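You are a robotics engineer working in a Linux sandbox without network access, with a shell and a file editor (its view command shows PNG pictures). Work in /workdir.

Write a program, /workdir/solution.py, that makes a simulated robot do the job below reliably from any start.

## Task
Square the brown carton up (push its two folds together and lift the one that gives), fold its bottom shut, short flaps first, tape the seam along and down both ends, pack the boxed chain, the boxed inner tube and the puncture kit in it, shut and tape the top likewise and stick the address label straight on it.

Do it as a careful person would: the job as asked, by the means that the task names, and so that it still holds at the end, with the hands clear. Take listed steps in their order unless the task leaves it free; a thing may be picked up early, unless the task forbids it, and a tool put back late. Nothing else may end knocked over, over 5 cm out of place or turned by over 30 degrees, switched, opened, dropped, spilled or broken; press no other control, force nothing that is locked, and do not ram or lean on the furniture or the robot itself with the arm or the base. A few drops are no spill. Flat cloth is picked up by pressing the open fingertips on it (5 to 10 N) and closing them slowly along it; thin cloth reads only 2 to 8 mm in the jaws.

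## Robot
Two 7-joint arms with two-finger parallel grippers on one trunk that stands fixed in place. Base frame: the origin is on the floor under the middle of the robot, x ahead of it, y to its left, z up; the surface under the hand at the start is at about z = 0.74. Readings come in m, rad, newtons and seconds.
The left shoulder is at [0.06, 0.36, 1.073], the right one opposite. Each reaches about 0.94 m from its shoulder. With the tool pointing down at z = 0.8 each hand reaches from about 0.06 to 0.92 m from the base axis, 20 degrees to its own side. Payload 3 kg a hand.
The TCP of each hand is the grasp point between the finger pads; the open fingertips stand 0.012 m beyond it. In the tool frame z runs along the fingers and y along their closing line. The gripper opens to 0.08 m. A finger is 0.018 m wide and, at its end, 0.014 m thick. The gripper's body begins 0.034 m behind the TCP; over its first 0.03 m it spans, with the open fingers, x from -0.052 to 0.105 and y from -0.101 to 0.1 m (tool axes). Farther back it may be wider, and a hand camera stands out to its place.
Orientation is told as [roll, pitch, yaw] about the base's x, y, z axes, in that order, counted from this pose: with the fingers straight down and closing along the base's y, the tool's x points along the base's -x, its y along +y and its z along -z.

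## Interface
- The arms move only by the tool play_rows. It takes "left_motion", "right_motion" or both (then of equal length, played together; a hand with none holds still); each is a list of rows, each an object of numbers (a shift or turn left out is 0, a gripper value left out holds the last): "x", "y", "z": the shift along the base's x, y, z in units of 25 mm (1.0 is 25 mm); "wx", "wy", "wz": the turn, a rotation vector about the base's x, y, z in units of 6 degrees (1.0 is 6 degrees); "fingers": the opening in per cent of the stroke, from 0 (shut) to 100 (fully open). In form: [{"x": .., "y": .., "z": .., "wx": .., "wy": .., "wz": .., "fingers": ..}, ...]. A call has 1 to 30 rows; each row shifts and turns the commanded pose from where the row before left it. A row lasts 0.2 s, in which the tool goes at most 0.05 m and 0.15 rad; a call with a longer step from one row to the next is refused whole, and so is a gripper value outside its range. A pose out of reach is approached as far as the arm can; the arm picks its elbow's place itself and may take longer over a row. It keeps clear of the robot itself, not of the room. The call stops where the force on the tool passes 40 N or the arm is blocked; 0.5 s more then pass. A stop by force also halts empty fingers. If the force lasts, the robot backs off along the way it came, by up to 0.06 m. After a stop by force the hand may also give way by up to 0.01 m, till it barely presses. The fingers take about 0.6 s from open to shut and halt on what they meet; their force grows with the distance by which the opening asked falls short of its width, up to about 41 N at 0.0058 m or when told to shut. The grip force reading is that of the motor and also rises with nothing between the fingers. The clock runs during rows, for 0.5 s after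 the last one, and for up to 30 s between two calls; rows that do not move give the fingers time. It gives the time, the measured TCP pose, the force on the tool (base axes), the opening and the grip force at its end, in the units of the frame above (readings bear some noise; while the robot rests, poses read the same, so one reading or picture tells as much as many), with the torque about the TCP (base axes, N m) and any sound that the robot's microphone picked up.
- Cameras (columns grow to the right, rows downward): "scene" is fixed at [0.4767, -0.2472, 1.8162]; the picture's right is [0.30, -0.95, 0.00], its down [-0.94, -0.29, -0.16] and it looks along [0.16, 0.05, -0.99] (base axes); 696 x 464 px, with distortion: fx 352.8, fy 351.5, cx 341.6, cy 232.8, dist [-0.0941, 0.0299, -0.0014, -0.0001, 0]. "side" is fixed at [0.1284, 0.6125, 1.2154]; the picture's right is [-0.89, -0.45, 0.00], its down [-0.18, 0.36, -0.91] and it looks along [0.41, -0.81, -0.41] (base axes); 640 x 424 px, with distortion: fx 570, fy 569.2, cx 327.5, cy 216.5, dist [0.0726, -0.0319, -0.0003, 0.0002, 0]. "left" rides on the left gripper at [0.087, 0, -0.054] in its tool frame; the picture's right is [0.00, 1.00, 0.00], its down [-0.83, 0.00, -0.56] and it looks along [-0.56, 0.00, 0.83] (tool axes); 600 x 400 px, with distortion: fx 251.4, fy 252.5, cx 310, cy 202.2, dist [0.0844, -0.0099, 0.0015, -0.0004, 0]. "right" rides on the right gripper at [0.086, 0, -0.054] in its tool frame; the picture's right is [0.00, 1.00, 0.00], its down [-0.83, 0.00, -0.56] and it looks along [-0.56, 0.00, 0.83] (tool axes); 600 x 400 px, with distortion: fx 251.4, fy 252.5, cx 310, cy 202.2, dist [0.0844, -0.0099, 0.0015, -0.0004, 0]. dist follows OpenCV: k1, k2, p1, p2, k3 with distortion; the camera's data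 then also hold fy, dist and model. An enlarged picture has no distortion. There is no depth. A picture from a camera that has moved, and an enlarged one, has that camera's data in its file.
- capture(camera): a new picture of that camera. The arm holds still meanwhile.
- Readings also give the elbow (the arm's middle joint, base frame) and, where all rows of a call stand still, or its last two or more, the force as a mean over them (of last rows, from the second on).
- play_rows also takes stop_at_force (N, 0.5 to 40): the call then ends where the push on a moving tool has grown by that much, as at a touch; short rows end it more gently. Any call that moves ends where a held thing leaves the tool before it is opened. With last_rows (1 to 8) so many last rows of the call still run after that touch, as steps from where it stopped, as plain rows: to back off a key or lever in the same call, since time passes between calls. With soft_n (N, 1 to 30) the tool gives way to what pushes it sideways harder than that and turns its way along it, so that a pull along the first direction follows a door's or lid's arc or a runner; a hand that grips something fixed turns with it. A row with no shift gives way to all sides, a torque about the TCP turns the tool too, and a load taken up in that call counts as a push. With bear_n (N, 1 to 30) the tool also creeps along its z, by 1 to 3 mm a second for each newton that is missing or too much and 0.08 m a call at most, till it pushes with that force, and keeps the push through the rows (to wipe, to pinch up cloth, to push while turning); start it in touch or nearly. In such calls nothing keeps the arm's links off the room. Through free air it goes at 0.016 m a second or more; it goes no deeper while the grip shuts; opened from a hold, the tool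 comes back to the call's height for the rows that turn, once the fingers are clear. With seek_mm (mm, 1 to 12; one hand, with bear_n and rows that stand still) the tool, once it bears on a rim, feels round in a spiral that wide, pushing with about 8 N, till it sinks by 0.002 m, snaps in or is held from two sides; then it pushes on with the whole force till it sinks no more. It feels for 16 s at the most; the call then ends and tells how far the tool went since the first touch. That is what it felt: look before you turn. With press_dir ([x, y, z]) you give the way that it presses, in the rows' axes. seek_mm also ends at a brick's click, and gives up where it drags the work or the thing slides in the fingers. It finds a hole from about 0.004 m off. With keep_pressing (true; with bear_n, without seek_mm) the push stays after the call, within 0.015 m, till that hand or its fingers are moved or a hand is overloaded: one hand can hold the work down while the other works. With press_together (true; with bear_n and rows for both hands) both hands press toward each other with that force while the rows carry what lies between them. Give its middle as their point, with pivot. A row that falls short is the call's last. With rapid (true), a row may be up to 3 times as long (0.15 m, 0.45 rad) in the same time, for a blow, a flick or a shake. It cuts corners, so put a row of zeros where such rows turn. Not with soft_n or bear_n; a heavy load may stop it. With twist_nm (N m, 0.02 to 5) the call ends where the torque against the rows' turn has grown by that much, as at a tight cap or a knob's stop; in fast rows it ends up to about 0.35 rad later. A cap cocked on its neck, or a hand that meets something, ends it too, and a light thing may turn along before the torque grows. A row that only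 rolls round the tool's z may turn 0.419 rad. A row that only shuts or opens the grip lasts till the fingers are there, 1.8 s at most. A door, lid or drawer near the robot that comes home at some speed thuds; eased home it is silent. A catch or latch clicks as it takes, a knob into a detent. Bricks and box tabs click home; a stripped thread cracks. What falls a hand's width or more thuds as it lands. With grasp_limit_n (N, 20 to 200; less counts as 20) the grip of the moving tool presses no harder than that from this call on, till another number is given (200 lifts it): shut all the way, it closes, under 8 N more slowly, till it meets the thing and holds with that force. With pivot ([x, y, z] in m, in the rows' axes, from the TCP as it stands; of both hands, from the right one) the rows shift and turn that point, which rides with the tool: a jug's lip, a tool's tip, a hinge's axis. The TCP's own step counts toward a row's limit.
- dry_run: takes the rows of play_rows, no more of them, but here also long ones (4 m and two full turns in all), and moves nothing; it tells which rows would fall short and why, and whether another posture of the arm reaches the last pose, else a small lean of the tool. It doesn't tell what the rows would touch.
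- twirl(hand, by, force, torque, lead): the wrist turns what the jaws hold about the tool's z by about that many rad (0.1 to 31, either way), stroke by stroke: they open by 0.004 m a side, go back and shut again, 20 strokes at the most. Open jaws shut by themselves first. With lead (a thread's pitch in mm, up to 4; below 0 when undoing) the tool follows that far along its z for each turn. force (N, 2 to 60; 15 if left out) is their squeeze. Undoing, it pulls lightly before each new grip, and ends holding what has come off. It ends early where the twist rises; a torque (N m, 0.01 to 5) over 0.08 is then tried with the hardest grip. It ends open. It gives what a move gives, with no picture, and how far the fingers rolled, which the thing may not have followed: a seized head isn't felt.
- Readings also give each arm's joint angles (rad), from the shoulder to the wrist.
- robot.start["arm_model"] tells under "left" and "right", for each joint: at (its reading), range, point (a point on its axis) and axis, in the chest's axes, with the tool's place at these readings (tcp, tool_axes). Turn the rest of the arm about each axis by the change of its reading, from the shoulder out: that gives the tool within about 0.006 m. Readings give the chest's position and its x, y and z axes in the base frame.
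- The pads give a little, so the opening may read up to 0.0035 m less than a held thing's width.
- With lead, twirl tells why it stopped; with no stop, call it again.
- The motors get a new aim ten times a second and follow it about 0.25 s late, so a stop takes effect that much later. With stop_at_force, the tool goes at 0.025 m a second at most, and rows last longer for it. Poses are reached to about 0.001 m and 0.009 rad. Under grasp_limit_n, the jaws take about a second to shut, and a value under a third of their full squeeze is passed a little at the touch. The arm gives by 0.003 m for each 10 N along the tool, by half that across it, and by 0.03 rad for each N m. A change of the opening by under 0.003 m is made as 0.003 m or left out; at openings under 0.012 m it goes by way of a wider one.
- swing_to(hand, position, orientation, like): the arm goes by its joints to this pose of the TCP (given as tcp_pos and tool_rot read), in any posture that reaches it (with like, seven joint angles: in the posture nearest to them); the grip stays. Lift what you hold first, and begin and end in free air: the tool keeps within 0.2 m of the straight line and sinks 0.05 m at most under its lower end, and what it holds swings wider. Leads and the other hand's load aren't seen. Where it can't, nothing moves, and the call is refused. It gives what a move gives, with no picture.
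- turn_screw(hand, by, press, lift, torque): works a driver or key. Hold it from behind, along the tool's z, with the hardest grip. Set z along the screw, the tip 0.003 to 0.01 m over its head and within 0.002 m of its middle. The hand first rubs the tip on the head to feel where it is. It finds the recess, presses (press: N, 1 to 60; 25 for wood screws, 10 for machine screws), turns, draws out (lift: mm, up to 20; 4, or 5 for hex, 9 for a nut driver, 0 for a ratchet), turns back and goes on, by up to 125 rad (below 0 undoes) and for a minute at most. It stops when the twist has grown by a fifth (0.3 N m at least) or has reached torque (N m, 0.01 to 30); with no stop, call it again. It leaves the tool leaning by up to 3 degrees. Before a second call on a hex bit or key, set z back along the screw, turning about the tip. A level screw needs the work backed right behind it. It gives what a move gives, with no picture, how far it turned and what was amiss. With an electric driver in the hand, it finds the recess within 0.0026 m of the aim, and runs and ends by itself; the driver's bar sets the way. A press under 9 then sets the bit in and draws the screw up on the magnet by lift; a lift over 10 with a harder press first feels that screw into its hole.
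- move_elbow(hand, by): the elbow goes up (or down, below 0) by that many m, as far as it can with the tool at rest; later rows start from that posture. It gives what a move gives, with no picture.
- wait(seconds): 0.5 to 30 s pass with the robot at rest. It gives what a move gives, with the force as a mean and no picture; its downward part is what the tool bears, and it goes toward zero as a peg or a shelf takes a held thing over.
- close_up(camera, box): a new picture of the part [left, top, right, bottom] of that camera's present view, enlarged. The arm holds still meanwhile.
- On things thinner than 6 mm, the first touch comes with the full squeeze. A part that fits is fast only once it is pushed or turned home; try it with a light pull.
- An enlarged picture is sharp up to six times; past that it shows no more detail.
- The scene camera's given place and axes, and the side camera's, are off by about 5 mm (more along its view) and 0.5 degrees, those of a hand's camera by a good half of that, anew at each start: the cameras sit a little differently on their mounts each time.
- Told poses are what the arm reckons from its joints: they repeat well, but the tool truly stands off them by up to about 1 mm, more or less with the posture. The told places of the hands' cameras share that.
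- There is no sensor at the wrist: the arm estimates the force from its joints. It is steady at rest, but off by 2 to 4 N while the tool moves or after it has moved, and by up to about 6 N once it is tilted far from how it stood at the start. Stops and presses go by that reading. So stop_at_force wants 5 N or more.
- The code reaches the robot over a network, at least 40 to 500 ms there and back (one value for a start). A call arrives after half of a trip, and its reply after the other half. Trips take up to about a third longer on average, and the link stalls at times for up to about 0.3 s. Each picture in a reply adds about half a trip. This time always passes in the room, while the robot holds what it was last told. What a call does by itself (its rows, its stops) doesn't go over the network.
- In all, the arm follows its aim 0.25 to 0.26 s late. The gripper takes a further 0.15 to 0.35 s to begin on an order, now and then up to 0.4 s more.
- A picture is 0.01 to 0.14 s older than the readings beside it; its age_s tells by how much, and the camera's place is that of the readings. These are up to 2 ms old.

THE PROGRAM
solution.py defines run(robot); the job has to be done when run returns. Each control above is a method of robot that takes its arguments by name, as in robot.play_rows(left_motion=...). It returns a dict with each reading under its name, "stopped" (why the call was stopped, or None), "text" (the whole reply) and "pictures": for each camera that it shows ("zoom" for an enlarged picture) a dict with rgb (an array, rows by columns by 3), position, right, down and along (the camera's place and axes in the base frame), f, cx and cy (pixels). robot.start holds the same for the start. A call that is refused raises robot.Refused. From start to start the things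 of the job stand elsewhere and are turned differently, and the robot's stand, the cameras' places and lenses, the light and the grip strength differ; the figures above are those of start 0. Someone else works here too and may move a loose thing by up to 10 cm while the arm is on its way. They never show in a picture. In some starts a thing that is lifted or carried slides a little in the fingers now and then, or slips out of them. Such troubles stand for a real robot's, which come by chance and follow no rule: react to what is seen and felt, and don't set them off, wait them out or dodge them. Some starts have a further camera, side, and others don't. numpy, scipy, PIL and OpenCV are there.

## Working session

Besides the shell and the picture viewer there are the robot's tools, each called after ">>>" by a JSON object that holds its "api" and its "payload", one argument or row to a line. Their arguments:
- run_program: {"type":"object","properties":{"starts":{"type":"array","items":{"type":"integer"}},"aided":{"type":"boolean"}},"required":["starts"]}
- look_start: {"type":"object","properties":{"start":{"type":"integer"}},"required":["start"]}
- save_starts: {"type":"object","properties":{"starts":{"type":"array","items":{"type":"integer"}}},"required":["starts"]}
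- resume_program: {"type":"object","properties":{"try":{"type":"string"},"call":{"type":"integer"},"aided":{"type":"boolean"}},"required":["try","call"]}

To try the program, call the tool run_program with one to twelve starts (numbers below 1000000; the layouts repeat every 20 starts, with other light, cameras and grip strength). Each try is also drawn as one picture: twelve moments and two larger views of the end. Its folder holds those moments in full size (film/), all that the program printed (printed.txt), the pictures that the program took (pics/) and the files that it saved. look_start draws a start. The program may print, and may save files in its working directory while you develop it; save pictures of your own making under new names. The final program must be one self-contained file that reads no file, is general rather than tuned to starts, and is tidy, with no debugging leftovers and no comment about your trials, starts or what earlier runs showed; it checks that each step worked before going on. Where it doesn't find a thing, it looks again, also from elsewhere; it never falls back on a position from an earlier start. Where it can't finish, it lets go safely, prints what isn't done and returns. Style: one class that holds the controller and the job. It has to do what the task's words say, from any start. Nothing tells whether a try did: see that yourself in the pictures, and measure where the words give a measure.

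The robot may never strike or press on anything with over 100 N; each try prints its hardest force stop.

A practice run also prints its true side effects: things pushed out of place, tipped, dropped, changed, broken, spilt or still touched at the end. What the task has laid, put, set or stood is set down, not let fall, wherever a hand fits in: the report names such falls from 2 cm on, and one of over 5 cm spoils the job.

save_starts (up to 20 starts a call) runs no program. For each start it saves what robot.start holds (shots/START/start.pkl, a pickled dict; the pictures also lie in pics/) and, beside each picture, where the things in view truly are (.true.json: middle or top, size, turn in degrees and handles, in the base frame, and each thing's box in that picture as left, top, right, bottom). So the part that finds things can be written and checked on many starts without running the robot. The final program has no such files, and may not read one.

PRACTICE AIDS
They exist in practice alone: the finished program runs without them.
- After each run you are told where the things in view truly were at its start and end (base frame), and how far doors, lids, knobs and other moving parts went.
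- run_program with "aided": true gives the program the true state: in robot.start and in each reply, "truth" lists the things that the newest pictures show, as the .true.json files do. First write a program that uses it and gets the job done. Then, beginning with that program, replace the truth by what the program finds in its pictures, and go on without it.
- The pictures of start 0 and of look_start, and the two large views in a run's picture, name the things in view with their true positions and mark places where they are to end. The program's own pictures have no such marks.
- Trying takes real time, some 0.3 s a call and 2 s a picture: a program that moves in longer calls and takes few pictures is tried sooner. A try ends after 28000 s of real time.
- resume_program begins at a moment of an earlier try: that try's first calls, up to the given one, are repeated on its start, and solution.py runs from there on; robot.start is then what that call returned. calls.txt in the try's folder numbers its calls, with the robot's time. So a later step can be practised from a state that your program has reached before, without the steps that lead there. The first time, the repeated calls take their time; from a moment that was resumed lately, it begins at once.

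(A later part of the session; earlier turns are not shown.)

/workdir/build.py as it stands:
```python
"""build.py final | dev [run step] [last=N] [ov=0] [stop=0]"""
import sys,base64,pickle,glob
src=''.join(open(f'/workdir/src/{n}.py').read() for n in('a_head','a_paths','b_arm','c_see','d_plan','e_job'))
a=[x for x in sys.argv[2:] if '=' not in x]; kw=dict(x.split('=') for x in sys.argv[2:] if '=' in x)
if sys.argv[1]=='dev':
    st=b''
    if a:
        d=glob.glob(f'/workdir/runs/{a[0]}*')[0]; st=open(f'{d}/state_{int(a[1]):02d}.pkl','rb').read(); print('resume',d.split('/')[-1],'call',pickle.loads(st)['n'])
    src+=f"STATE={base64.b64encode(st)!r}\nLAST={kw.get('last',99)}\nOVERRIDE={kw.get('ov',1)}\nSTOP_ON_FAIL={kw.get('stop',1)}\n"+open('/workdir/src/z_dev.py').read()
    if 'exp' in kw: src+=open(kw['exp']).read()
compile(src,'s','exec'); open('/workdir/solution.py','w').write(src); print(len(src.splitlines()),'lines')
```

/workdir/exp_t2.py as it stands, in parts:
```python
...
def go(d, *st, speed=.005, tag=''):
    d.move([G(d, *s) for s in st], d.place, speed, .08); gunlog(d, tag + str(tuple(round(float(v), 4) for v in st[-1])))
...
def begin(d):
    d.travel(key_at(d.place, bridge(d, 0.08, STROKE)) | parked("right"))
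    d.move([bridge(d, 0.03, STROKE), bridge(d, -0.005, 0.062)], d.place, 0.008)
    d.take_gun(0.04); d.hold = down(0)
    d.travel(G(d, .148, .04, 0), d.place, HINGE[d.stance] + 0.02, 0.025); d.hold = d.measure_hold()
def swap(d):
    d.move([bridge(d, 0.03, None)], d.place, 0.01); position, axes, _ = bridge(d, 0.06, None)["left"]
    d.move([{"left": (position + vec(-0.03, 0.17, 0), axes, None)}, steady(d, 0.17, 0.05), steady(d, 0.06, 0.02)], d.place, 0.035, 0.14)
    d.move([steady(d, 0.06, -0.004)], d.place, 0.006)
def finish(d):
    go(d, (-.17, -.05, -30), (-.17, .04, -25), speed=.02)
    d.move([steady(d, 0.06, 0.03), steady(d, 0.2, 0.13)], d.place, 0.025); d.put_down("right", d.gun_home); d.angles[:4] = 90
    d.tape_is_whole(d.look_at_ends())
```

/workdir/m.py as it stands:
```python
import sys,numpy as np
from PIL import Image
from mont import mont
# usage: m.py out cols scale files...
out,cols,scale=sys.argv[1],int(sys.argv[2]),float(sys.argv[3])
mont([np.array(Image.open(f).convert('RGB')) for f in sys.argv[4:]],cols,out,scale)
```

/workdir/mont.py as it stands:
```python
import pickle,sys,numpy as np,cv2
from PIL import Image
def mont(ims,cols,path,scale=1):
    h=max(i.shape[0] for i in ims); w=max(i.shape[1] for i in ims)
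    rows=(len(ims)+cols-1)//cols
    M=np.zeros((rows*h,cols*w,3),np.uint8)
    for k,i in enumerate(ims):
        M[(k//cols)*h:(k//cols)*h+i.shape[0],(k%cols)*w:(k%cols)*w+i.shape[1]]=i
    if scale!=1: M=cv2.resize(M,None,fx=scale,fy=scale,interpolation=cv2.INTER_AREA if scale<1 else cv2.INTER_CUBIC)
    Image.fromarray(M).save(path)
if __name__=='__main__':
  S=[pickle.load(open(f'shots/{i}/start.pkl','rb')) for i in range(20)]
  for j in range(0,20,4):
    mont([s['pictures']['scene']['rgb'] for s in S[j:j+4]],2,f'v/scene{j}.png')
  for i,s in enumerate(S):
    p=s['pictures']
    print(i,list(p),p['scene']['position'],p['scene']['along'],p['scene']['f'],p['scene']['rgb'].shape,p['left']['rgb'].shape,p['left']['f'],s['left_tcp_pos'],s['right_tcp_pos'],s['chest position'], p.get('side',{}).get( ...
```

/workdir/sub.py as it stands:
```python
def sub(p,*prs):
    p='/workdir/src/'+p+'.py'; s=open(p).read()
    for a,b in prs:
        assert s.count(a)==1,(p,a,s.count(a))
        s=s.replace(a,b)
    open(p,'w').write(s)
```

```bash
cd /workdir && cat src/d_plan.py src/z_dev.py
```

```text
    # -------------------------------------------------------- choosing where to work

    def kinematics(self, hand, joints):
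        """TCP positions, tool axes and Jacobians for many postures."""
        model = self.arms[hand]
        turn, shift = np.tile(self.chest[1], (len(joints), 1, 1)), np.tile(self.chest[0], (len(joints), 1))
        axes, points = [], []
        for axis, point, angle in zip(model["axis"], model["point"], (joints - model["at"]).T):
            axes.append(turn @ axis)
            points.append(turn @ point + shift)
            turn = turn @ rot(unit(vec(*axis)), np.degrees(angle))
            shift = points[-1] - turn @ point
        tcp, axes = turn @ model["tcp"] + shift, np.stack(axes, 1)
        jacobian = np.concatenate([np.cross(axes, tcp[:, None] - np.stack(points, 1)), axes], 2)
        return tcp, turn @ np.transpose(model["tool_axes"]), jacobian.transpose(0, 2, 1)

    def joint_margin(self, path, posture, places):
        """For each place, how far the joints keep from their limits along a path; below 0 if out of reach."""
        margin = np.ones(len(places))
        for hand in SIDE:
            low, high = np.transpose(self.arms[hand]["range"])
            low[3] = 0.55                              # a straighter elbow adds no reach
            joints = np.tile(posture, (len(places), 1))
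            for number, (position, axes, _) in enumerate(key[hand] for key in path if hand in key):
                position, axes = spread(places, position[None])[:, 0], rot(Z, places[:, 2]) @ axes
                for left_to_go in range(9 if number else 22, -1, -1):
                    tcp, tool, jacobian = self.kinematics(hand, joints)
                    error = np.c_[position - tcp, Rotation.from_matrix(axes @ tool.transpose(0, 2, 1)).as_rotvec()]
                    ease = (np.exp((low - joints) / 0.3) - np.exp((joints - high) / 0.3)) * 0.15 * (left_to_go > 3)
                    wanted = error[..., None] - jacobian @ ease[..., None]
                    step = ease + (jacobian.transpose(0, 2, 1) @ np.linalg.solve(
                        jacobian @ jacobian.transpose(0, 2, 1) + 1e-4 * np.eye(6), wanted))[..., 0]
                    joints = np.clip(joints + step / np.maximum(1, abs(step).max(1, keepdims=True) / 0.4), low, high)
                miss = np.linalg.norm(error * vec(1, 1, 1, 0.2, 0.2, 0.2), axis=1)
                spare = np.minimum(joints - low, high - joints).min(1)
                margin = np.minimum(margin, np.where(miss > 0.002, -10 * miss, spare))
        return margin

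    def obstacles(self, without=()):
        return self.clutter + [placed(place, box) for name, place in self.things.items() if name not in without
                               for box in SOLIDS[name]]

    def rate(self, job, places):
        """How well each place suits a piece of work: 1 is ample and 0 is the limit."""
        if isinstance(job, dict):
            return np.max([self.rate(way, places) for way in job.values()], axis=0)

        def room(points, boxes):
            return lambda some: np.concatenate([distance(spread(part, points), boxes).min(1) / 0.02
                                                for part in np.array_split(some, 1 + len(some) // 50)])

        feet, obstacles = job.carton[job.carton[:, 2] < 0.005], self.obstacles()
        tests = [lambda some: (spread(some, feet)[..., 0].min(1) - self.edge + job.overhang) / 0.02,
                 room(job.low[::9], obstacles), room(job.carton[::15], job.visitors),
                 room(job.low, obstacles), room(job.carton, job.visitors)]
        tests += [lambda some, part=part: self.joint_margin(*part, some) / 0.2 for part in job.parts]
        rating = np.ones(len(places))
        for test in tests:
            hopeful = rating >= min(0, rating.max() - 0.3)
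            rating[hopeful] = np.minimum(rating[hopeful], test(places[hopeful]))
        return rating

    def best_place(self, jobs):
        """A place that suits the next piece of work, and as many of the following ones as can be."""
        places = lattice((0.56, -0.12, -4), (0.11, 0.21, 20), (0.01, 0.014, 5))
        rating = self.rate(jobs[0], places)
        places, rating = (a[rating >= min(0.4, rating.max())] for a in (places, rating))
        for job in jobs[1:]:
            further = np.minimum(rating, self.rate(job, places))
            if further.max() < 0.4:
                break
            places, rating = places[further >= 0.4], further[further >= 0.4]
        crowd = np.linalg.norm((places[:, None] - places) * vec(1, 1, 0.002), axis=-1) < 0.025
        return places[np.argmax(rating + 0.01 * (crowd @ rating) - 0.008 * abs(places[:, 2] + 4))]

    @staticmethod
    def standing_ways(aside=0.0, *parts):
        """The hands may turn the lying carton over different parts of their swing."""
        return {swing: work(flat_boxes() if parts else carton_boxes("lying"), *parts,
                            ([{hand: (p + Y * aside, *rest) for hand, (p, *rest) in key.items()}
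                              for path in standing_up(swing) for key in path][::2], BESIDE), overhang=0.06)
                for swing in (29, 21)}

    def squaring_ways(self):
        _, bend, ease = squaring()
        return self.standing_ways(-0.025, ([at_folds(0.193, -0.193)] + bend[::3] + ease[::3] + ease[-2:], BESIDE))

    def taping_job(self, stance):
        paths = taping(stance)
        gun = paths.far_end[:2] + paths.second_half[::6] + paths.descent[-1:] + paths.away[:1]
        return work(carton_boxes(stance, (90, 90, 45, 45, 0)), (gun, WITH_GUN),
                    ([{"left": holding(0, 0.06, HINGE[stance], flank(1, 40))}], BESIDE),
                    errand=[key_at(self.things[GUN], {"right": (GUN_GRIP, down(0), None)})])

    @staticmethod
    def turning_job():
        return work(carton_boxes("inverted"), *(([key for path in flip for key in path][::2], BESIDE) for flip in turning_over()))

    @staticmethod
    def splaying_job():
        return work(carton_boxes("upright"), (splaying()[0][::3], BESIDE))

    def packing_ways(self, name):
        """For each hand that can pick a thing up: how it does so, and what that asks of the carton's place."""
        ways, place = {}, self.things[name]
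        for hand, side in SIDE.items():
            margins = {yaw: self.joint_margin([raised(grasping(name, hand, yaw), z) for z in (0.2, 0)],
                                              ABOVE[:6] + (-math.radians(abs(yaw)),), place[None])[0]
                       for yaw in (0, -180 * side)}
            yaw = max(margins, key=lambda y: margins[y] + 0.2 * (y == 0))
            if margins[yaw] > 0.05:
                fetch = [key_at(place, raised(grasping(name, hand, yaw), z)) for z in (0, 0.04, 0.08, 0.12)]
                ways[hand, yaw] = work(carton_boxes("upright", (0, 0, -79, -79, 0)),
                                       ([raised(lowering(name, hand), z) for z in (0.2, 0)], BESIDE), errand=fetch)
        if not ways:
            raise Failure(f"the {name} is out of reach")
        return ways

    @staticmethod
    def shutting_job():
        return work(carton_boxes("upright"), ([short_fold("upright", 0, 0.1, 0.012), short_fold("upright", 135, 0.036)], BESIDE),
                    (scooping("left")[:6] + scooping("right")[:6], BESIDE))

    def labelling_job(self):
        return work(carton_boxes("upright", (90, 90, 90, 90, 0)), (laying(HINGE["upright"])[::3], WITH_LABEL),
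                    errand=[key_at(self.things[LABEL_NAME], key) for key in peeling()])



# ---- development wrapper
import pickle, time, base64, traceback, builtins
def log(*a):
    with open('log.txt', 'a') as f: builtins.print(*a, file=f)
def fmt(p): return '(%.3f,%.3f,%.1f)' % tuple(p)
TN = {GUN: 'red tape gun', LABEL_NAME: 'address label', TRAY_NAME: 'order tray', FLAT: 'brown carton'}
class Dev(CartonPacker):
    stepno = 0; cuts = 0
    def call(self, control, **a):
        r = CartonPacker.call(self, control, **a); self.n += 1
        if control == 'capture' and self.lastc != 'capture': self.fresh = {}
        self.lastc = control
        for t in r.get('truth') or []:
            self.fresh[t['name']] = t
            if 'now' not in t and 'centre' in t and 'shirt' not in t['name'] and 'shorts' not in t['name'] and not (t['name'] == 'address label' and self.stepno == 15):
                old = self.truth.get(t['name'])
                if old and np.linalg.norm(vec(*old['centre']) - t['centre']) > .012 and t['name'] not in ['brown carton'] + [TN.get(l[0], l[0]) for l in self.load.values()]:
                    log(f"   ~moved {t['name']} {old['centre']} y{old.get('yaw')} -> {t['centre']} y{t.get('yaw')} t{t.get('tilt')} call {self.n}")
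            self.truth[t['name']] = t
        if r.get('stopped'): 'as much as was asked' in r['stopped'] and sys._getframe(2).f_code.co_name in ('put_down', 'square_up') or log(f"   stop call {self.n} {sys._getframe(2).f_code.co_name}: {r['stopped'][:130]}")
        for line in r.get('text', '').splitlines():
            if 'short by' in line or ('heard' in line and line.replace('heard:', '').replace('rip', '').strip(' ,')): log(f'   text call {self.n} {sys._getframe(2).f_code.co_name}:', line[:20], line[20:].replace('out of reach, approached as far as the arm can', '')[-150:])
        if control == 'swing_to': log(f"   swing {self.n} {a['hand']} -> {np.round(r[a['hand'] + '_joint angles'], 1)}")
        self.holds = {h: v for h, v in getattr(self, 'holds', {}).items() if h in self.load}
        for h, (name, _) in self.load.items():
            t = [t for t in r.get('truth') or [] if t['name'] == TN.get(name, name)]
            if t and sys._getframe(1).f_code.co_name != 'grip':
                p, ax = self.pose(h); rel = np.r_[(vec(*t[0]['centre']) - p) @ ax * 1000, self.gap(h) * 1000]
                if h in self.holds and np.linalg.norm(rel - self.holds[h]) > 4: log(f'   SLIDE {self.n} {name} {np.round(self.holds[h], 1)} -> {np.round(rel, 1)} yaw {t[0]["yaw"]} tilt {t[0]["tilt"]}'); self.holds[h] = rel
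                self.holds.setdefault(h, rel)
        hs = [h for h in SIDE if h + '_motion' in a or a.get('hand') == h]
        with open('trace.txt', 'a') as f:
            builtins.print(self.n, f"t{r.get('time', 0):.0f}", control, sys._getframe(2).f_code.co_name, sys._getframe(3).f_code.co_name, *[f"{h[0]} p{np.round(r[h + '_tcp_pos'], 3)} F{r[h + '_force']} g{r[h + '_finger_gap']} q{np.round(r[h + '_joint angles'], 2)}" for h in hs],
                           ' '.join(sorted(f"{t['name'][13]}{t['name'].split()[3][0].upper()}{t['now']:.0f}" for t in r.get('truth') or [] if 'now' in t)), [(t['name'][-4:], t['centre'], t['yaw'], t['tilt']) for t in r.get('truth') or [] if t['name'] in ['brown carton'] + [TN.get(l[0], l[0]) for l in self.load.values()]], file=f)
        return r
    def true_carton(self):
        T = self.fresh
        if 'brown carton' not in T: return None
        c = T['brown carton']; f = vec(*c['centre']); spin = 90 * (self.stance in ('lying',))
        hd = self.place[2] if self.stance == 'on end' else wrap(c['yaw'] + spin, self.place[2], 180)
        if 'brown carton back wall' in T: m = (f + T['brown carton back wall']['centre']) / 2
        elif self.stance == 'lying': return None
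        else:
            n = rot(Z, hd) @ Y; m = f + n * .077 * np.sign((origin(self.place) - f) @ n)
        if self.stance == 'on end':
            if 'brown carton back wall' in T:
                d = f - T['brown carton back wall']['centre']; hd = wrap(np.degrees(np.arctan2(d[1], d[0])) + 90, hd, 180)
            m = m + rot(Z, hd) @ X * .037
        place = vec(*m[:2], hd); ang = np.full(5, np.nan)
        if self.stance in HINGE:
            for t in T.values():
                if 'flap' in t['name'] and 'pivot' in t and t['pivot'][2] > TABLE + HINGE[self.stance] - .03:
                    p = seen_from(place, (vec(*t['pivot']), EYE))[0]
                    ang[int(p[0] > 0) if abs(p[0]) > .07 else 2 + int(p[1] > 0)] = t['now']
        for t in T.values():
            if t['name'].endswith('left wall') or t['name'].endswith('right wall'): ang[4] = t['now'] - 90
        return place, ang
    def match_carton(self, views, stance, guess, angles, free, reach):
        t0 = time.time(); p, a, q = CartonPacker.match_carton(self, views, stance, guess, angles, free, reach); tr = self.true_carton()
        pickle.dump(([SimpleNamespace(**{k: ({} if k == 'edges' else x) for k, x in vars(v).items()}) for v in views], stance, guess, angles, free, tr, self.things, self.clutter), open(f'view_{self.n:03d}.pkl', 'wb'))
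        s = f"   see[{self.n}] {stance} r{reach} {fmt(p)} {np.round(a).astype(int)} q{q:.2f} dguess {np.round((p - guess) * (1000, 1000, 1)).astype(int)}"
        if tr:
            e = p - tr[0]; s += f" | err {np.round(e * (1000, 1000, 1), 1)} true {np.round(tr[1])}"
            bad = np.linalg.norm(e[:2]) > .005 or abs(e[2]) > 2.5 or q <= CARTON_FIT or np.nanmax(np.r_[0, abs(a - tr[1])[[i for i in free if i < 4]]]) > 7
            if bad: s += ' BAD'
            if bad and OVERRIDE: p, q = tr[0], .5; a = np.where(np.isnan(tr[1]) | (np.arange(5) == 4), angles, tr[1])
        log(s, f'{time.time() - t0:.0f}s'); return p, a, q
    def recognise(self, name, views, hint, thing=None):
        p = CartonPacker.recognise(self, name, views, hint, thing); t = (self.fresh if len(views) < 5 else self.truth).get(TN.get(name, name))
        s = f"   rec[{self.n}] {name} {None if p is None else fmt(p)} q{self.quality:.2f}"
        if t and p is not None:
            tp = shifted(vec(*t['centre'][:2], t['yaw'] + 90 * (name in (FLAT, LABEL_NAME, TRAY_NAME))), 0, -.075 * (name == FLAT)); s += f" err {np.round(np.r_[(p - tp)[:2] * 1000, wrap(p[2] - tp[2], 0, 180)], 1)}"
        if len(views) < 5: pickle.dump(([SimpleNamespace(**{k: ({} if k == 'edges' else x) for k, x in vars(v).items()}) for v in views], name, hint, t, self.things, self.clutter), open(f'rec_{self.n:03d}.pkl', 'wb'))
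        if len(views) < 5 or p is None: log(s)
        return p
    def measure_hold(self):
        h = CartonPacker.measure_hold(self); log('   sag', np.round(self.quality, 1), 'true', self.truth.get('red tape gun', {}).get('tilt'), 'grip', self.now['right_gripper_force']); return h
    def roller_lag(self, hold):
        l = CartonPacker.roller_lag(self, hold); log('   lag', np.round(l * 1000, 1), self.now['right_force']); return l
    def tape_is_whole(self, views):
        pickle.dump(([SimpleNamespace(**{k: ({} if k == 'edges' else x) for k, x in vars(v).items()}) for v in views], self.stance, self.place), open(f'ends_{self.n:03d}.pkl', 'wb')); ok = CartonPacker.tape_is_whole(self, views); log('   tape', ok, f'seam {self.contrast[:21].min():.2f}', np.round(self.contrast[21:], 2)); return ok
    def best_place(self, jobs):
        t0 = time.time(); p = CartonPacker.best_place(self, jobs)
        log(f"   plan {fmt(self.place)} -> {fmt(p)}", np.round([self.rate(j, p[None])[0] for j in jobs], 2), f'{time.time() - t0:.0f}s'); return p
    def make_room(self, *jobs):
        w = CartonPacker.make_room(self, *jobs); log(f"   room {self.rate(jobs[0], self.place[None])[0]:.2f} {w or ''}"); return w
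    def save(self, number):
        pickle.dump({k: v for k, v in vars(self).items() if k not in ('robot', 'now')} | {'first': number, 'now': {k: v for k, v in self.now.items() if k not in ('pictures', 'truth', 'text', 'arm_model')}}, open(f'state_{number:02d}.pkl', 'wb'))
    def let_go(self):
        log('   FAIL', repr(sys.exc_info()[1])[:200], [f.name + ':' + str(f.lineno) for f in traceback.extract_tb(sys.exc_info()[2])][1:])
        if STOP_ON_FAIL:
            try: self.call('capture', camera='side')
            except Exception: self.call('capture', camera='scene')
            raise SystemExit
        CartonPacker.let_go(self)
    def steps(self):
        def wrapped(i, what, step):
            def f(attempt):
                self.stepno = i
                if not attempt: self.save(i)
                log(f"[{i}] {what} call {self.n} t{self.now['time']:.0f} real {time.time() - self.t0:.0f}" + ' retry' * attempt); return step(attempt)
            return f
        return [(w, wrapped(i, w, s)) for i, (w, s) in enumerate(CartonPacker.steps(self))][self.first:LAST + 1]
import sys
def run(robot):
    if STATE:
        d = Dev.__new__(Dev); vars(d).update(pickle.loads(base64.b64decode(STATE))); d.robot = robot; d.now.update(robot.start)
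    else:
        d = Dev(robot); d.n = 0; d.first = 0; d.fresh = {}; d.lastc = ''; d.truth = {t['name']: t for t in robot.start.get('truth') or []}
    d.t0 = time.time()
    try: experiment(d) if 'experiment' in globals() else d.run()
    except SystemExit: pass
    except Exception: log(traceback.format_exc())
    log(f"END call {d.n} t{d.now['time']:.0f} real {time.time() - d.t0:.0f}")
```

```bash
cd /workdir && sed -n 1,290p src/e_job.py
```

```text
    # ------------------------------------------------------------------- looking

    def photos(self, hands=SIDE):
        return [self.develop(hand, self.call("capture", camera=hand)["pictures"][hand]) for hand in hands]

    def watch(self, turn=0):
        """Pictures of the carton from its two sides."""
        target = origin(self.place) + Z * CEILING[self.stance] / 2.2
        self.travel(both(lambda s: lookout(target, 25 + turn + 90 * s)), slack=0.1)
        return self.photos()

    def match_carton(self, views, stance, guess, angles, free, reach):
        """Fit the carton's place and the free ones of its angles; gives place, angles and quality."""
        def quality(index, value):
            trial = np.where(np.arange(5) == index, value, angles)
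            return self.score(views, shape(carton_boxes(stance, trial)), place[None], 0.001, others)[0]

        others, angles = self.obstacles(), angles.copy()
        place, best = self.fit(views, shape(carton_boxes(stance, angles)), guess, reach, 5 + 170 * reach, others)
        for spans in ((45, 45, 45, 45, 24), (6, 6, 6, 6, 3))[:2 * bool(free)]:
            for index in free:
                values = angles[index] + np.linspace(-1, 1, 7 + spans[index] // 3) * spans[index]
                angles[index] = max(values, key=lambda v: quality(index, v) - 0.0002 * abs(v - angles[index]))
            place, best = self.fit(views, shape(carton_boxes(stance, angles)), place, 0.005, 2, others)
        return place, angles, best

    def find_carton(self, *free, stances=(), turns=(0, -35, 30)):
        """Measure the carton. free are the angles that may have changed; stances, how else it may stand."""
        for turn in turns:
            views = self.watch(turn)
            for reach in (0.018, 0.13):
                fits = {stance: self.match_carton(views, stance, self.place + (0, 0, spin), self.angles, free, reach)
                        for stance, spin in ((self.stance, 0), *stances)}
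                stance = max(fits, key=lambda s: fits[s][2])
                if fits[stance][2] > CARTON_FIT:
                    self.stance, (self.place, self.angles, _) = stance, fits[stance]
                    return views
        raise Failure("the carton is not to be seen")

    def locate(self, name, hand):
        """Find a thing from where the hand is, or else from elsewhere; tells whether it has moved."""
        before = self.things[name]
        for bearing in (None, 180, 180 + 70 * -SIDE[hand]):
            if bearing is not None:
                self.travel({hand: lookout(origin(before), bearing, 0.12, 0.34)}, slack=0.1)
            place = self.recognise(name, self.photos([hand]), before)
            if place is not None:
                self.things[name] = place
                return bearing is not None or np.linalg.norm((place - before) * vec(1, 1, 0.002)) > 0.015
        raise Failure(f"the {name} is not to be seen")

    def survey(self, attempt):
        """Look over the table, check the cameras against each other and find all the things."""
        def viewpoint(x, y, z, yaw, tilt):
            def pose(s):
                axes = down(-s * yaw) @ rot(Y, tilt)
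                return vec(x - 0.04 * attempt, s * (y + 0.04 * attempt) - 0.13, z) - axes @ CAMERA, axes, STROKE
            return both(pose)

        views = []
        for spot in ((0.60, 0.29, 1.15, 0, 34), (0.64, 0.36, 1.10, 80, 34), (0.73, 0.29, 1.12, 150, 15), (0.56, 0.36, 1.05, 90, 0)):
            self.travel(viewpoint(*spot), slack=0.1)
            views += self.photos()
        if not self.calibrate(views):
            raise Failure("the pictures have too little in common")
        self.read_table(views)
        self.things = {}
        for name in (KIT, TUBE, CHAIN, TRAY_NAME, GUN, LABEL_NAME, FLAT):
            goods = [self.things[n] for n in GOODS if n in self.things]
            hint = vec(self.edge + 0.2, {GUN: -0.5, LABEL_NAME: -0.3, FLAT: -0.15}.get(name, 0.2), -90 * (name == GUN))
            place = self.recognise(name, views, np.mean(goods, 0) if goods and name in (*GOODS, TRAY_NAME) else hint)
            if place is None:
                raise Failure(f"the {name} is not to be seen")
            self.things[name] = place
        self.place, self.gun_home = self.things.pop(FLAT), self.things[GUN]

    # ----------------------------------------------------------- moving the carton

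    def bring(self, goal, hands, **options):
        """Move hands that have hold of the carton so that it comes to another place."""
        hold = {hand: (*seen_from(self.place, self.aim[hand]), None) for hand in hands}
        path = [key_at(place, hold) for place in np.linspace(self.place, goal, 7)]
        self.move(path[:1] * 3 * ("bear_n" in options) + path[1:], **options)
        self.place = vec(*goal)

    def drag(self, goal):
        """Slide the flat carton under the fingertips; where only one hand reaches it, without turning it."""
        key, aside = dragging(0.115), {}
        if self.joint_margin([key], BESIDE, self.place[None])[0] < 0.05:
            hand = "left" if self.place[1] > 0 else "right"
            key, aside, goal = {hand: dragging(0)[hand]}, parked(other(hand)), vec(*goal[:2], self.place[2])
        self.travel(key_at(self.place, raised(key, 0.018)) | aside)
        self.move([key], self.place, 0.006)
        self.bring(goal, key, speed=0.008, turn=0.04, bear_n=7)

    def pinch_and_carry(self, goal, key):
        """Carry the open carton by its upright flaps."""
        self.travel(key_at(self.place, raised(key, 0.045)) | ({} if "left" in key else parked("left")))
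        self.gently([key], self.place)
        self.grip(key, 0)
        if any(abs(self.gap(hand) - BOARD) > 0.003 for hand in key):
            raise Failure("a flap was missed")
        self.step({hand: Z * 0.008 for hand in key})
        self.bring(goal, key, speed=0.015)
        self.step({hand: Z * -0.0075 for hand in key}, speed=0.004)
        self.grip(key, 0.04)

    def squeeze(self, path):
        """Close both hands on the carton and make sure that they bear on it."""
        before = self.force("left") - self.force("right")
        self.move(path, self.place, 0.005)
        if (self.force("left") - self.force("right") - before) @ rot(Z, self.place[2]) @ Y < 6:
            raise Failure("the hands found no hold on the carton")

    def clamp_and_carry(self, goal):
        """Carry the carton between the fingertips of both hands."""
        def key(spare, lift=0.0):
            return clamping(Z * (HINGE[self.stance] - 0.03 + lift), (WIDTH + BOARD) / 2 + spare, 35, -10)

        self.travel(key(0.02), self.place)
        self.squeeze([key(-0.005)])
        self.move([key(-0.005, 0.01)], self.place, 0.006)
        self.bring(goal, SIDE, speed=0.015, turn=0.06)
        self.move([key(-0.005), key(0.025)], self.place, 0.005)

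    def carry(self, goal):
        """Take the carton elsewhere in the way that its state allows, and look where it has come to be."""
        if self.stance == FLAT:
            self.drag(goal)
            return self.find_flat()
        if self.stance == "upright" and max(self.angles[:2]) < 20:
            self.pinch_and_carry(goal, pinching_ends(0.04))
        elif self.stance == "inverted" and max(self.angles[2:4]) < 20:
            side = 1 if self.place[2] < -50 else -1
            self.pinch_and_carry(goal - (0, 0, 180 * (side > 0)),
                                 {"right": (vec(0, side * WIDTH / 2, 0.228), down(90 + 90 * side), 0.04)})
            self.place[2] = wrap(self.place[2], 0, 180)
        else:
            self.clamp_and_carry(goal)
        self.find_carton()

    def make_room(self, *jobs):
        """Move the carton if its place does not suit the next piece of work; gives the best way to do that work."""
        for _ in range(4):
            rating = self.rate(jobs[0], self.place[None])[0] if abs(self.place[2]) < 50 else -9
            if rating > 0.15:
                break
            goal = self.best_place(jobs)
            if self.rate(jobs[0], goal[None])[0] < rating + 0.2:
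                break
            self.carry(goal)
        if self.rate(jobs[0], self.place[None])[0] < -0.4:
            raise Failure("there is no room to work")
        return self.best_way(jobs[0])

    def best_way(self, job):
        return max(job, key=lambda way: self.rate(job[way], self.place[None])[0]) if isinstance(job, dict) else None

    def tumble(self, paths, stance, shift=0.0, spin=0.0):
        """Turn the carton by a quarter between both hands."""
        approach, squeeze, turn, land, release = paths
        before = self.stance
        self.travel(approach[0], self.place)
        self.move(approach[1:], self.place)
        self.squeeze(squeeze)
        self.move(turn, self.place, 0.015, 0.08)
        self.move(land, self.place, 0.004)
        self.move(release, self.place, 0.008)
        self.place, self.stance = shifted(self.place, shift, 0, spin), stance
        if stance == "upright":
            self.angles = np.zeros(5)
        self.find_carton(4)

    # ------------------------------------------------------------------- the job

    def find_flat(self):
        for height in (0.15, 0.26):
            self.travel(raised(at_folds(0.15, -0.15), height), self.place, slack=0.1)
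            place = self.recognise(FLAT, self.photos(), self.place)
            if place is not None:
                self.place = place
                return
        raise Failure("the flat carton is not to be seen")

    def square_up(self, attempt):
        """Push the two folds together, lift the one that gives, and bend the walls past square."""
        fold = FOLDS / 2
        if distance(spread(self.place[None], SHAPES[FLAT].points), [placed(self.things[GUN], b) for b in SOLIDS[GUN]]).min() < 0.04:
            self.take_gun(0.012)
            self.put_down("right", self.gun_home - (0, 0.06, 0))
        self.find_flat()
        self.make_room(self.squaring_ways())
        beside = at_folds(fold + 0.007, -fold - 0.007)
        self.travel(raised(beside, 0.025), self.place)
        self.gently([beside], self.place)
        self.move([at_folds(fold - 0.001, -fold - 0.007)], self.place, 0.004)
        if not self.move([{"right": at_folds(0, 0.015 - fold)["right"]}], self.place, 0.002, stop_at_force=8):
            raise Failure("the folds were not between the hands")
        left, right = ((p + axes @ vec(-0.009, 0, 0.012))[1] for p, axes in (seen_from(self.place, self.pose(hand)) for hand in SIDE))
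        start, bend, ease = squaring(left, left - right)
        self.move(start + bend, self.place, 0.01, 0.06)
        self.pause(4)
        self.move(ease, self.place, 0.01, 0.06)
        self.place, self.stance, self.angles = shifted(self.place, 0, left - fold - 0.025), "lying", vec(0, 0, 0, 0, -9)
        self.find_carton(4)
        if abs(self.angles[4]) > 25:
            raise Failure("the carton did not stay open")

    def stand_up(self, attempt):
        swing, skew = self.best_way(self.standing_ways()), self.angles[4]
        self.angles[4] = -2
        self.tumble(standing_up(swing, skew), "inverted", spin=-90)

    def fold_short_flaps(self, attempt):
        """Bend the short flaps well in, so that they stay near the level."""
        bottom = self.stance == "inverted"
        if not bottom:
            self.make_room(*self.closing_jobs())
        yaws = (90, 90) if self.place[2] < -50 else (-90, 90)
        arc = [(0, 0.05), (15, 0.05), (30, 0.05), (45, 0.04), (60, 0.04), (75, 0.032), (90, 0.032), (105, 0.032), (120, 0.032),
               (135, 0.036)] + [(144, 0.039), (153, 0.04)] * bottom
        self.travel(short_fold(self.stance, 0, 0.1, 0.012, yaws), self.place)
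        self.move([short_fold(self.stance, 0, 0.05, 0.012, yaws)] + [short_fold(self.stance, a, r, 0, yaws) for a, r in arc], self.place)
        self.pause(9)
        self.move([short_fold(self.stance, a, 0.03, 0.005, yaws) for a in range(arc[-1][0] - 15, 59, -15)], self.place)
        self.angles[:2] = 92 if bottom else 80
        self.find_carton(0, 1)
        if min(self.angles[:2]) < (83 if bottom else 65):
            raise Failure("the short flaps did not stay in")

    def set_long_flaps(self, arc):
        """Press the long flaps shut, so that they stay half way."""
        self.move([long_fold(self.stance, a, r) for a, r in arc], self.place)
        self.pause(9)
        self.move([long_fold(self.stance, a, 0.05, 0.005) for a in (75, 60, 45, 30)], self.place)
        self.angles[:4] = (92, 92, 51, 51) if self.stance == "inverted" else (88, 88, 37, 37)
        self.find_carton(2, 3)
        if min(self.angles[2:4]) < 27:
            raise Failure("the long flaps did not stay in")

    def fold_long_bottom_flaps(self, attempt):
        self.make_room(self.taping_job("inverted"), self.turning_job())
        self.travel(long_fold("inverted", 0, 0.11, 0.02), self.place)
        self.move([long_fold("inverted", 0, 0.055, 0.015)], self.place)
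        self.set_long_flaps([(0, 0.055), (15, 0.055), (30, 0.052), (45, 0.052), (60, 0.05), (75, 0.05), (85, 0.05), (92, 0.05)])

    def fold_long_top_flaps(self, attempt):
        """The right hand holds the short flaps down till the left long flap lies over them."""
        def hold(height):
            return {"right": holding(0, -0.05, height, flank(-1, 18))}

        self.make_room(*self.closing_jobs())
        left, right = scooping("left"), scooping("right")
        self.travel(left[0] | hold(0.17), self.place)
        self.move([left[1] | hold(0.12), left[2] | hold(0.089)] + left[3:], self.place)
        self.move([hold(0.16)] + right[:2], self.place, 0.025)
        self.move(right[2:], self.place)
        self.set_long_flaps([(75, 0.05), (85, 0.05), (93, 0.05)])

    def take(self, name, key, width, limit, lift=0.04):
        """Shut a hand that hovers over a thing on it, and lift it clear."""
        (hand, (position, axes, _)), = key.items()
        self.move([raised(key, 0.035)], self.things[name], 0.025)
        self.gently([key], self.things[name])
        self.grip([hand], 0, limit)
        if abs(self.gap(hand) - width + 0.001) > 0.005:
            raise Failure(f"the {name} was missed")
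        self.load[hand] = name, (position, axes)
        self.step({hand: Z * lift})

    def take_gun(self, lift):
        grasp = {"right": (GUN_GRIP, down(0), 0.05)}
        for _ in range(4):
            self.travel(raised(grasp, 0.14), self.things[GUN])
            if not self.locate(GUN, "right"):
                return self.take(GUN, grasp, 0.023, 200, lift)
        raise Failure("the tape gun does not stay in its place")

    def put_down(self, hand, place):
        """Set down what a hand holds."""
        name, (position, axes) = self.load[hand]
        key, self.things[name] = {hand: (position, axes, None)}, place
        if np.linalg.norm(self.pose(hand)[0] - placed(place, key[hand])[0]) > 0.11:
            self.travel(raised(key, 0.03), place, speed=0.035)
        self.move([raised(key, 0.012)], place)
        self.move([raised(key, -0.006)], place, 0.004, stop_at_force=6)
        self.grip([hand], self.gap(hand) + 0.02)
        del self.load[hand]
        self.step({hand: Z * 0.06}, speed=0.025)
```

```bash
cd /workdir && sed -n 290,530p src/e_job.py
```

```text
    def measure_hold(self):
        """See how the gun has turned in the jaws, from where the edges of its handle meet in the picture."""
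        self.check_load("right", 0.022)
        view, = self.photos(["right"])
        rows, edges, misfit = np.arange(20, 240, 4), [], 0.0
        light = np.log(cv2.GaussianBlur(view.rgb, (0, 0), 1.5)[rows] + 12.0)
        reddening = np.gradient(light[..., 0] - light[..., 1], axis=1)[:, 40:-40]
        for columns in (reddening.argmax(1) + 40, reddening.argmin(1) + 40):
            slope, offset = siegelslopes(columns, rows)
            edges.append(vec(-1, slope, offset))
            misfit = max(misfit, np.median(abs(slope * rows + offset - columns)))
        way = self.pose("right")[1].T @ view.axes @ np.linalg.solve(view.lens, np.cross(*edges))
        sag = math.degrees(math.atan(-way[2] / way[0]))
        hold = down(0) @ rot(Y, -(sag if misfit < 1.2 and -8 < sag < GUN_SAG else GUN_SAG))
        self.load["right"] = GUN, (GUN_GRIP, hold)
        self.quality = sag, misfit
        return hold

    def check_load(self, hand, width):
        if abs(self.gap(hand) - width) > 0.006:
            raise Failure(f"the {self.load[hand][0]} has slipped")

    def roller_lag(self, hold):
        """How far the gun's roller stays behind where it was sent, along the carton's axes."""
        there, sent = (p + axes @ hold.T @ (GUN_ROLLER - GUN_GRIP) for p, axes in (self.pose("right"), self.aim["right"]))
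        return (there - sent) @ rot(Z, self.place[2])

    def tape(self, attempt):
        """Run the tape up the far end, along the seam and down the near end, while the left hand holds the flaps."""
        def bridge(height, opening):
            return {"left": holding(-0.06, 0, top + height, rot(Y, -30) @ down(0), opening)}

        def steady(y, height):
            return {"left": holding(0, y, top + height, flank(1, 40))}

        top, paths = HINGE[self.stance] + BOARD / 2, taping(self.stance)
        self.make_room(self.taping_job(self.stance), self.turning_job() if self.stance == "inverted" else self.labelling_job())
        self.travel(key_at(self.place, bridge(0.08, STROKE)) | parked("right"))
        self.move([bridge(0.03, STROKE), bridge(-0.005, 0.062)], self.place, 0.008)
        self.take_gun(0.04)
        self.travel(paths.far_end[0], self.place, top + 0.02, 0.025)
        hold = self.measure_hold()
        paths = taping(self.stance, hold)
        self.move(paths.far_end[:2], self.place, 0.02)
        place = self.place
        for _ in range(4):
            self.move(paths.far_end[2:], place, 0.005)
            lag = self.roller_lag(hold)[0]
            place = shifted(place, max(lag, 0) - 0.005)
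            if lag > 0.002:
                break
        else:
            raise Failure("the gun found no wall")
        self.move(paths.rise, place, 0.005)
        paths = taping(self.stance, hold, np.clip(self.roller_lag(hold)[2] - 0.003, -0.003, 0.01))
        self.move(paths.rise[-1:] + paths.first_half, place, 0.009)
        self.move([bridge(0.03, None)], place, 0.01)
        position, axes, _ = bridge(0.06, None)["left"]
        self.move([{"left": (position + vec(-0.03, 0.17, 0), axes, None)}, steady(0.17, 0.05), steady(0.06, 0.02)], place, 0.035, 0.14)
        self.move([steady(0.06, -0.004)], place, 0.006)
        self.move(paths.second_half, place, 0.012, 0.09)
        self.move(paths.descent, place, 0.005)
        cuts = self.cuts
        for keys in (paths.cut[:3], paths.cut[3:4], paths.cut[4:]):
            if self.cuts == cuts:
                self.move(keys, place, 0.006, 0.06)
        self.move(paths.away, place, 0.02)
        self.move([steady(0.06, 0.03), steady(0.2, 0.13)], place, 0.025)
        self.put_down("right", self.gun_home)
        self.angles[:4] = 90
        if not self.tape_is_whole(self.find_carton() + self.look_at_ends()):
            raise Failure("the tape does not cover the seam and both ends")

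    def look_at_ends(self):
        middle, along = origin(self.place) + Z * (HINGE[self.stance] - 0.02), rot(Z, self.place[2]) @ X * LENGTH / 2
        self.travel({"left": lookout(middle - along, 145, 0.18, 0.22), "right": lookout(middle + along, -50, 0.18, 0.22)}, slack=0.1)
        return self.photos()

    def tape_is_whole(self, views):
        """Whether the middle of the top and of both ends differs in colour, all along, from the card beside it."""
        top, end = HINGE[self.stance] + BOARD / 2, (LENGTH + BOARD) / 2
        line = np.array([(x, 0, top) for x in np.linspace(-0.1, 0.1, 21)]
                        + [(s * end, 0, top - z) for s in (1, -1) for z in (0.018, 0.026, 0.034)])
        contrast = np.zeros(len(line))
        for view in views:
            points = spread(self.place[None], (line[:, None] + np.outer((-0.01, 0.01, -0.042, 0.042), Y)).reshape(-1, 3))[0]
            rgb, seen = self.sample(view, points.reshape(-1, 4, 3))
            seen &= ~hidden(points, view.eye, [placed(self.place, block((-0.113, 0.113), (-0.078, 0.078), (0, top - 0.001)))]).reshape(-1, 4)
            warmth = np.log((rgb[..., 0] + 8.0) / (rgb[..., 2] + 8.0))
            contrast = np.maximum(contrast, abs(warmth[:, :2].mean(1) - warmth[:, 2:].mean(1)) * seen.all(1))
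        self.contrast = contrast
        return contrast.min() > 0.15

    def turn_onto_end(self, attempt):
        self.make_room(self.turning_job())
        self.tumble(turning_over()[0], "on end")

    def turn_upright(self, attempt):
        self.tumble(turning_over()[1], "upright", 0.03)

    def closing_jobs(self):
        return self.shutting_job(), self.taping_job("upright"), self.labelling_job()

    def packing_jobs(self):
        return (*(self.packing_ways(name) for name in GOODS if name in self.things), *self.closing_jobs())

    def splay(self, attempt):
        """Bend the long top flaps outward, so that a hand fits into the carton."""
        self.make_room(self.splaying_job(), *self.packing_jobs())
        out, back = splaying()
        self.travel(out[0], self.place)
        self.move(out[1:], self.place)
        self.pause(9)
        self.move(back, self.place)
        self.angles[2:4] = -79
        self.find_carton(2, 3)
        if max(self.angles[2:4]) > -66:
            raise Failure("the long flaps did not stay out")

    def pack(self, name, attempt):
        for tries in range(4):
            hand, yaw = self.make_room(*self.packing_jobs())
            grasp, goal = grasping(name, hand, yaw), lowering(name, hand)
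            self.travel(key_at(self.things[name], raised(grasp, 0.15)) | parked(other(hand)))
            if not self.locate(name, hand):
                break
        else:
            raise Failure(f"the {name} does not stay in its place")
        self.take(name, grasp, GOODS[name][1], 25)
        self.travel(raised(goal, 0.08), self.place, speed=0.035)
        self.move([raised(goal, 0.025)], self.place, 0.015)
        self.move([goal], self.place, 0.005, stop_at_force=9)
        self.grip([hand], GOODS[name][1] + 0.009)
        del self.load[hand], self.things[name]
        self.step({hand: Z * 0.04}, speed=0.01)
        if name == KIT:
            self.push_kit_aside(hand)
        self.find_carton()

    def push_kit_aside(self, hand):
        """Open the fingers in the middle of the carton, which clears it for the other things."""
        key = {hand: (vec(0.001, 0, 0.033), lowering(CHAIN, hand)[hand][1], 0)}
        self.travel(raised(key, 0.03), self.place)
        self.gently([key], self.place)
        for opening in (0.04, 0.055, 0.072, 0.05):
            self.grip([hand], opening)

    def stick_label(self, attempt):
        top, peel = HINGE["upright"] + BOARD / 2, peeling()
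        self.make_room(self.labelling_job())
        self.travel({"right": lookout(origin(self.things[LABEL_NAME]) + Z * LABEL_HEIGHT, 200, 0.08, 0.22)} | parked("left"),
                    ceiling=0.13, slack=0.1)
        self.locate(LABEL_NAME, "right")
        self.swing("right", placed(self.things[LABEL_NAME], raised(peel[0], 0.16)["right"]), WITH_LABEL)
        self.move(peel[:1], self.things[LABEL_NAME], 0.025)
        self.move(peel[1:], self.things[LABEL_NAME], 0.006)
        self.grip(["right"], 0)
        self.move([{"right": (peel[-1]["right"][0] + shift, peel[-1]["right"][1], None)}
                   for shift in (Z * 0.02, vec(0.01, 0, 0.06), vec(0.01, 0, 0.13))], self.things[LABEL_NAME], 0.008)
        lay = laying(top)
        self.move(lay[:1], self.place, 0.025)
        self.move(lay[1:], self.place, 0.005)
        self.grip(["right"], 0.012)
        position, axes, _ = lay[-1]["right"]
        self.move([{"right": (position + shift, axes, None)} for shift in (vec(-0.015, 0, 0.001), vec(-0.04, 0, 0.003))], self.place, 0.005)
        self.step({"right": Z * 0.17}, speed=0.03)
        self.swing("right", placed(self.place, (vec(0, -0.1, 0.28), down(60))), BESIDE)

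    def press_label(self, attempt):
        top = HINGE["upright"] + BOARD / 2
        views = self.find_carton()
        label, quality = self.fit(views, shape(label_boxes(top)), shifted(self.place, -0.007, -0.036), 0.04, 15)
        if quality < 0.3:
            raise Failure("the label does not lie on the carton")
        dabs = [{"right": (vec(x, 0, top + z), down(0), 0.03)} for x in (0.04, 0, -0.04) for z in (0.022, 0.0095, 0.0095, 0.022)]
        self.travel(key_at(label, dabs[0]) | parked("left"), ceiling=0.13)
        self.move(dabs[1:], label, 0.006)
        self.travel(parked("right"))

    def let_go(self):
        """Put down what the hands hold and take them clear of the work."""
        for hand in SIDE:
            self.aim[hand] = self.pose(hand)
            if hand in self.load and self.gap(hand) > 0.01:
                self.put_down(hand, self.things[self.load[hand][0]])
            elif self.gap(hand) < 0.03:
                self.grip([hand], 0.03)
            self.load.pop(hand, None)
        self.step({hand: self.pose(hand)[1] @ vec(0.01, 0, -0.015) + Z * 0.01 for hand in SIDE})
        self.travel(parked("left") | parked("right"), ceiling=CEILING["inverted"])

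    def steps(self):
        return [("find the things", self.survey),
                ("square the carton up", self.square_up),
                ("stand it on its top", self.stand_up),
                ("fold the short bottom flaps", self.fold_short_flaps),
                ("fold the long bottom flaps", self.fold_long_bottom_flaps),
                ("tape the bottom", self.tape),
                ("turn it onto its end", self.turn_onto_end),
                ("turn it upright", self.turn_upright),
                ("open the top", self.splay),
                *((f"pack the {name}", functools.partial(self.pack, name)) for name in GOODS),
                ("fold the short top flaps", self.fold_short_flaps),
                ("fold the long top flaps", self.fold_long_top_flaps),
                ("tape the top", self.tape),
                ("put the label on", self.stick_label),
                ("press the label down", self.press_label)]

    def perform(self, step):
        """Do a step; after a failure, take the hands clear, look again and try anew."""
        for attempt in range(3):
            try:
                return step(attempt)
            except (Failure, self.robot.Refused) as trouble:
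                self.let_go()
                if attempt == 2:
                    raise
                if self.stance != FLAT:
                    self.find_carton(0, 1, 2, 3, 4)

    def run(self):
        steps = self.steps()
        for number, (_, step) in enumerate(steps):
            try:
                self.perform(step)
            except (Failure, self.robot.Refused) as trouble:
                print(f"Stopped, since {trouble}. Not done: " + "; ".join(what for what, _ in steps[number:]) + ".")
                return
        print("The carton is packed, taped and labelled.")


def run(robot):
    CartonPacker(robot).run()
```

```bash
cd /workdir && grep -h "sag" runs/05*/log.txt; grep -n capture runs/056_start7/calls.txt | head; ls runs/054_start10/pics runs/052_start*/pics | tail -30; python3 m.py v/a.png 2 1 runs/056_start7/pics/142_right.png runs/056_start7/pics/134_right.png
```

```text
   sag [0.5 0.6] true 90 grip 21.3
   sag [0.1 0.6] true 90 grip 20.8
   sag [-0.5  1.5] true 90 grip 23.7
3:3 4.9 s capture
4:4 5.2 s capture
7:7 10.0 s capture
8:8 10.3 s capture
11:11 15.2 s capture
12:12 15.5 s capture
15:15 19.6 s capture
16:16 19.9 s capture
19:19 56.0 s capture
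30:30 77.5 s capture
000_left.json
000_left.png
000_right.json
000_right.png
000_scene.json
000_scene.png
000_side.json
000_side.png

runs/052_start7/pics:
000_left.json
000_left.png
000_right.json
000_right.png
000_scene.json
000_scene.png
000_side.json
000_side.png

runs/054_start10/pics:
125_right.json
125_right.png
132_right.json
132_right.png
140_right.json
140_right.png
195_left.json
195_left.png
196_right.json
196_right.png
```

View /workdir/v/a.png

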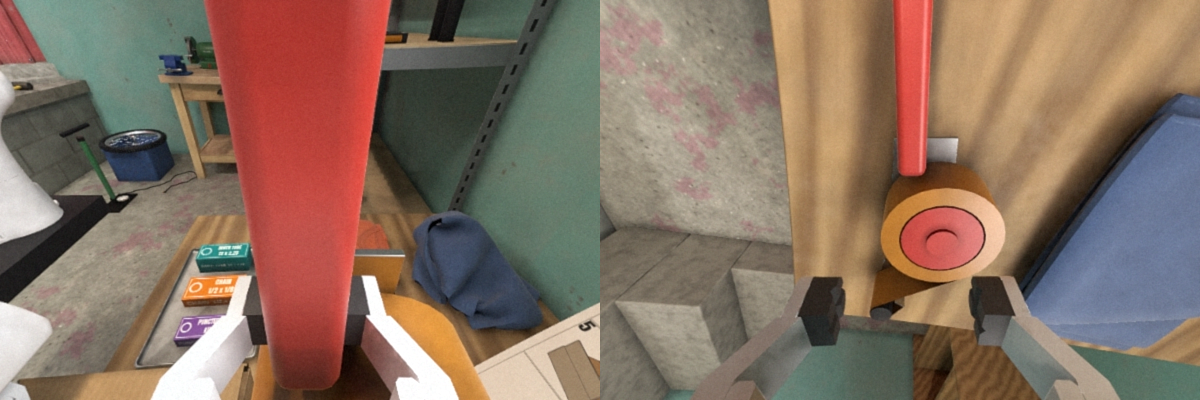

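```bash
cd /workdir && python3 - <<'E'
from sub import sub
sub('e_job',("sag if misfit < 1.2 and","sag if misfit < 4 and"))
E
cp exp_t2.py e1.py; cat >> e1.py <<'E'
def experiment(d):
    begin(d); go(d, (.142, -.056, 0), speed=.02); go(d, (.126, -.056, 0))
    for r in (8, 16, 22): go(d, (.126, -.056, 0, r))
    for z in (-.046, -.036, -.026, -.016, -.006): go(d, (.126, z, 0, 22))
    for r in (11, 0): go(d, (.126, -.006, 0, r))
    go(d, (.126, 0, 0), (.125, .01, 0), (.119, .02, 0), (.106, .02, 0), (.104, .008, 0)); go(d, (0, .008, 0), speed=.009)
    swap(d); go(d, *((x, 0.008, x * 58 / 0.108) for x in np.linspace(0, -0.108, 13)), speed=.012)
    go(d, (-0.113, 0.013, -60), (-0.126, 0.008, -63), (-0.132, -0.002, -66), (-0.128, -0.008, -66))
    for r in (5, 10, 14): go(d, (-.126, -.008, -66, -r))
    for z in (-.018, -.028, -.038, -.048, -.054): go(d, (-.126, z, -66, -14))
    for p, r in ((-62, -8), (-55, -4), (-48, -3), (-42, -3), (-36, -3), (-30, -3), (-24, -3)): go(d, (-.126, -.054, p, r))
    finish(d)
E
python3 build.py dev 051_start10 5 exp=e1.py
```

```text
resume 051_start10 call 101
1677 lines
```

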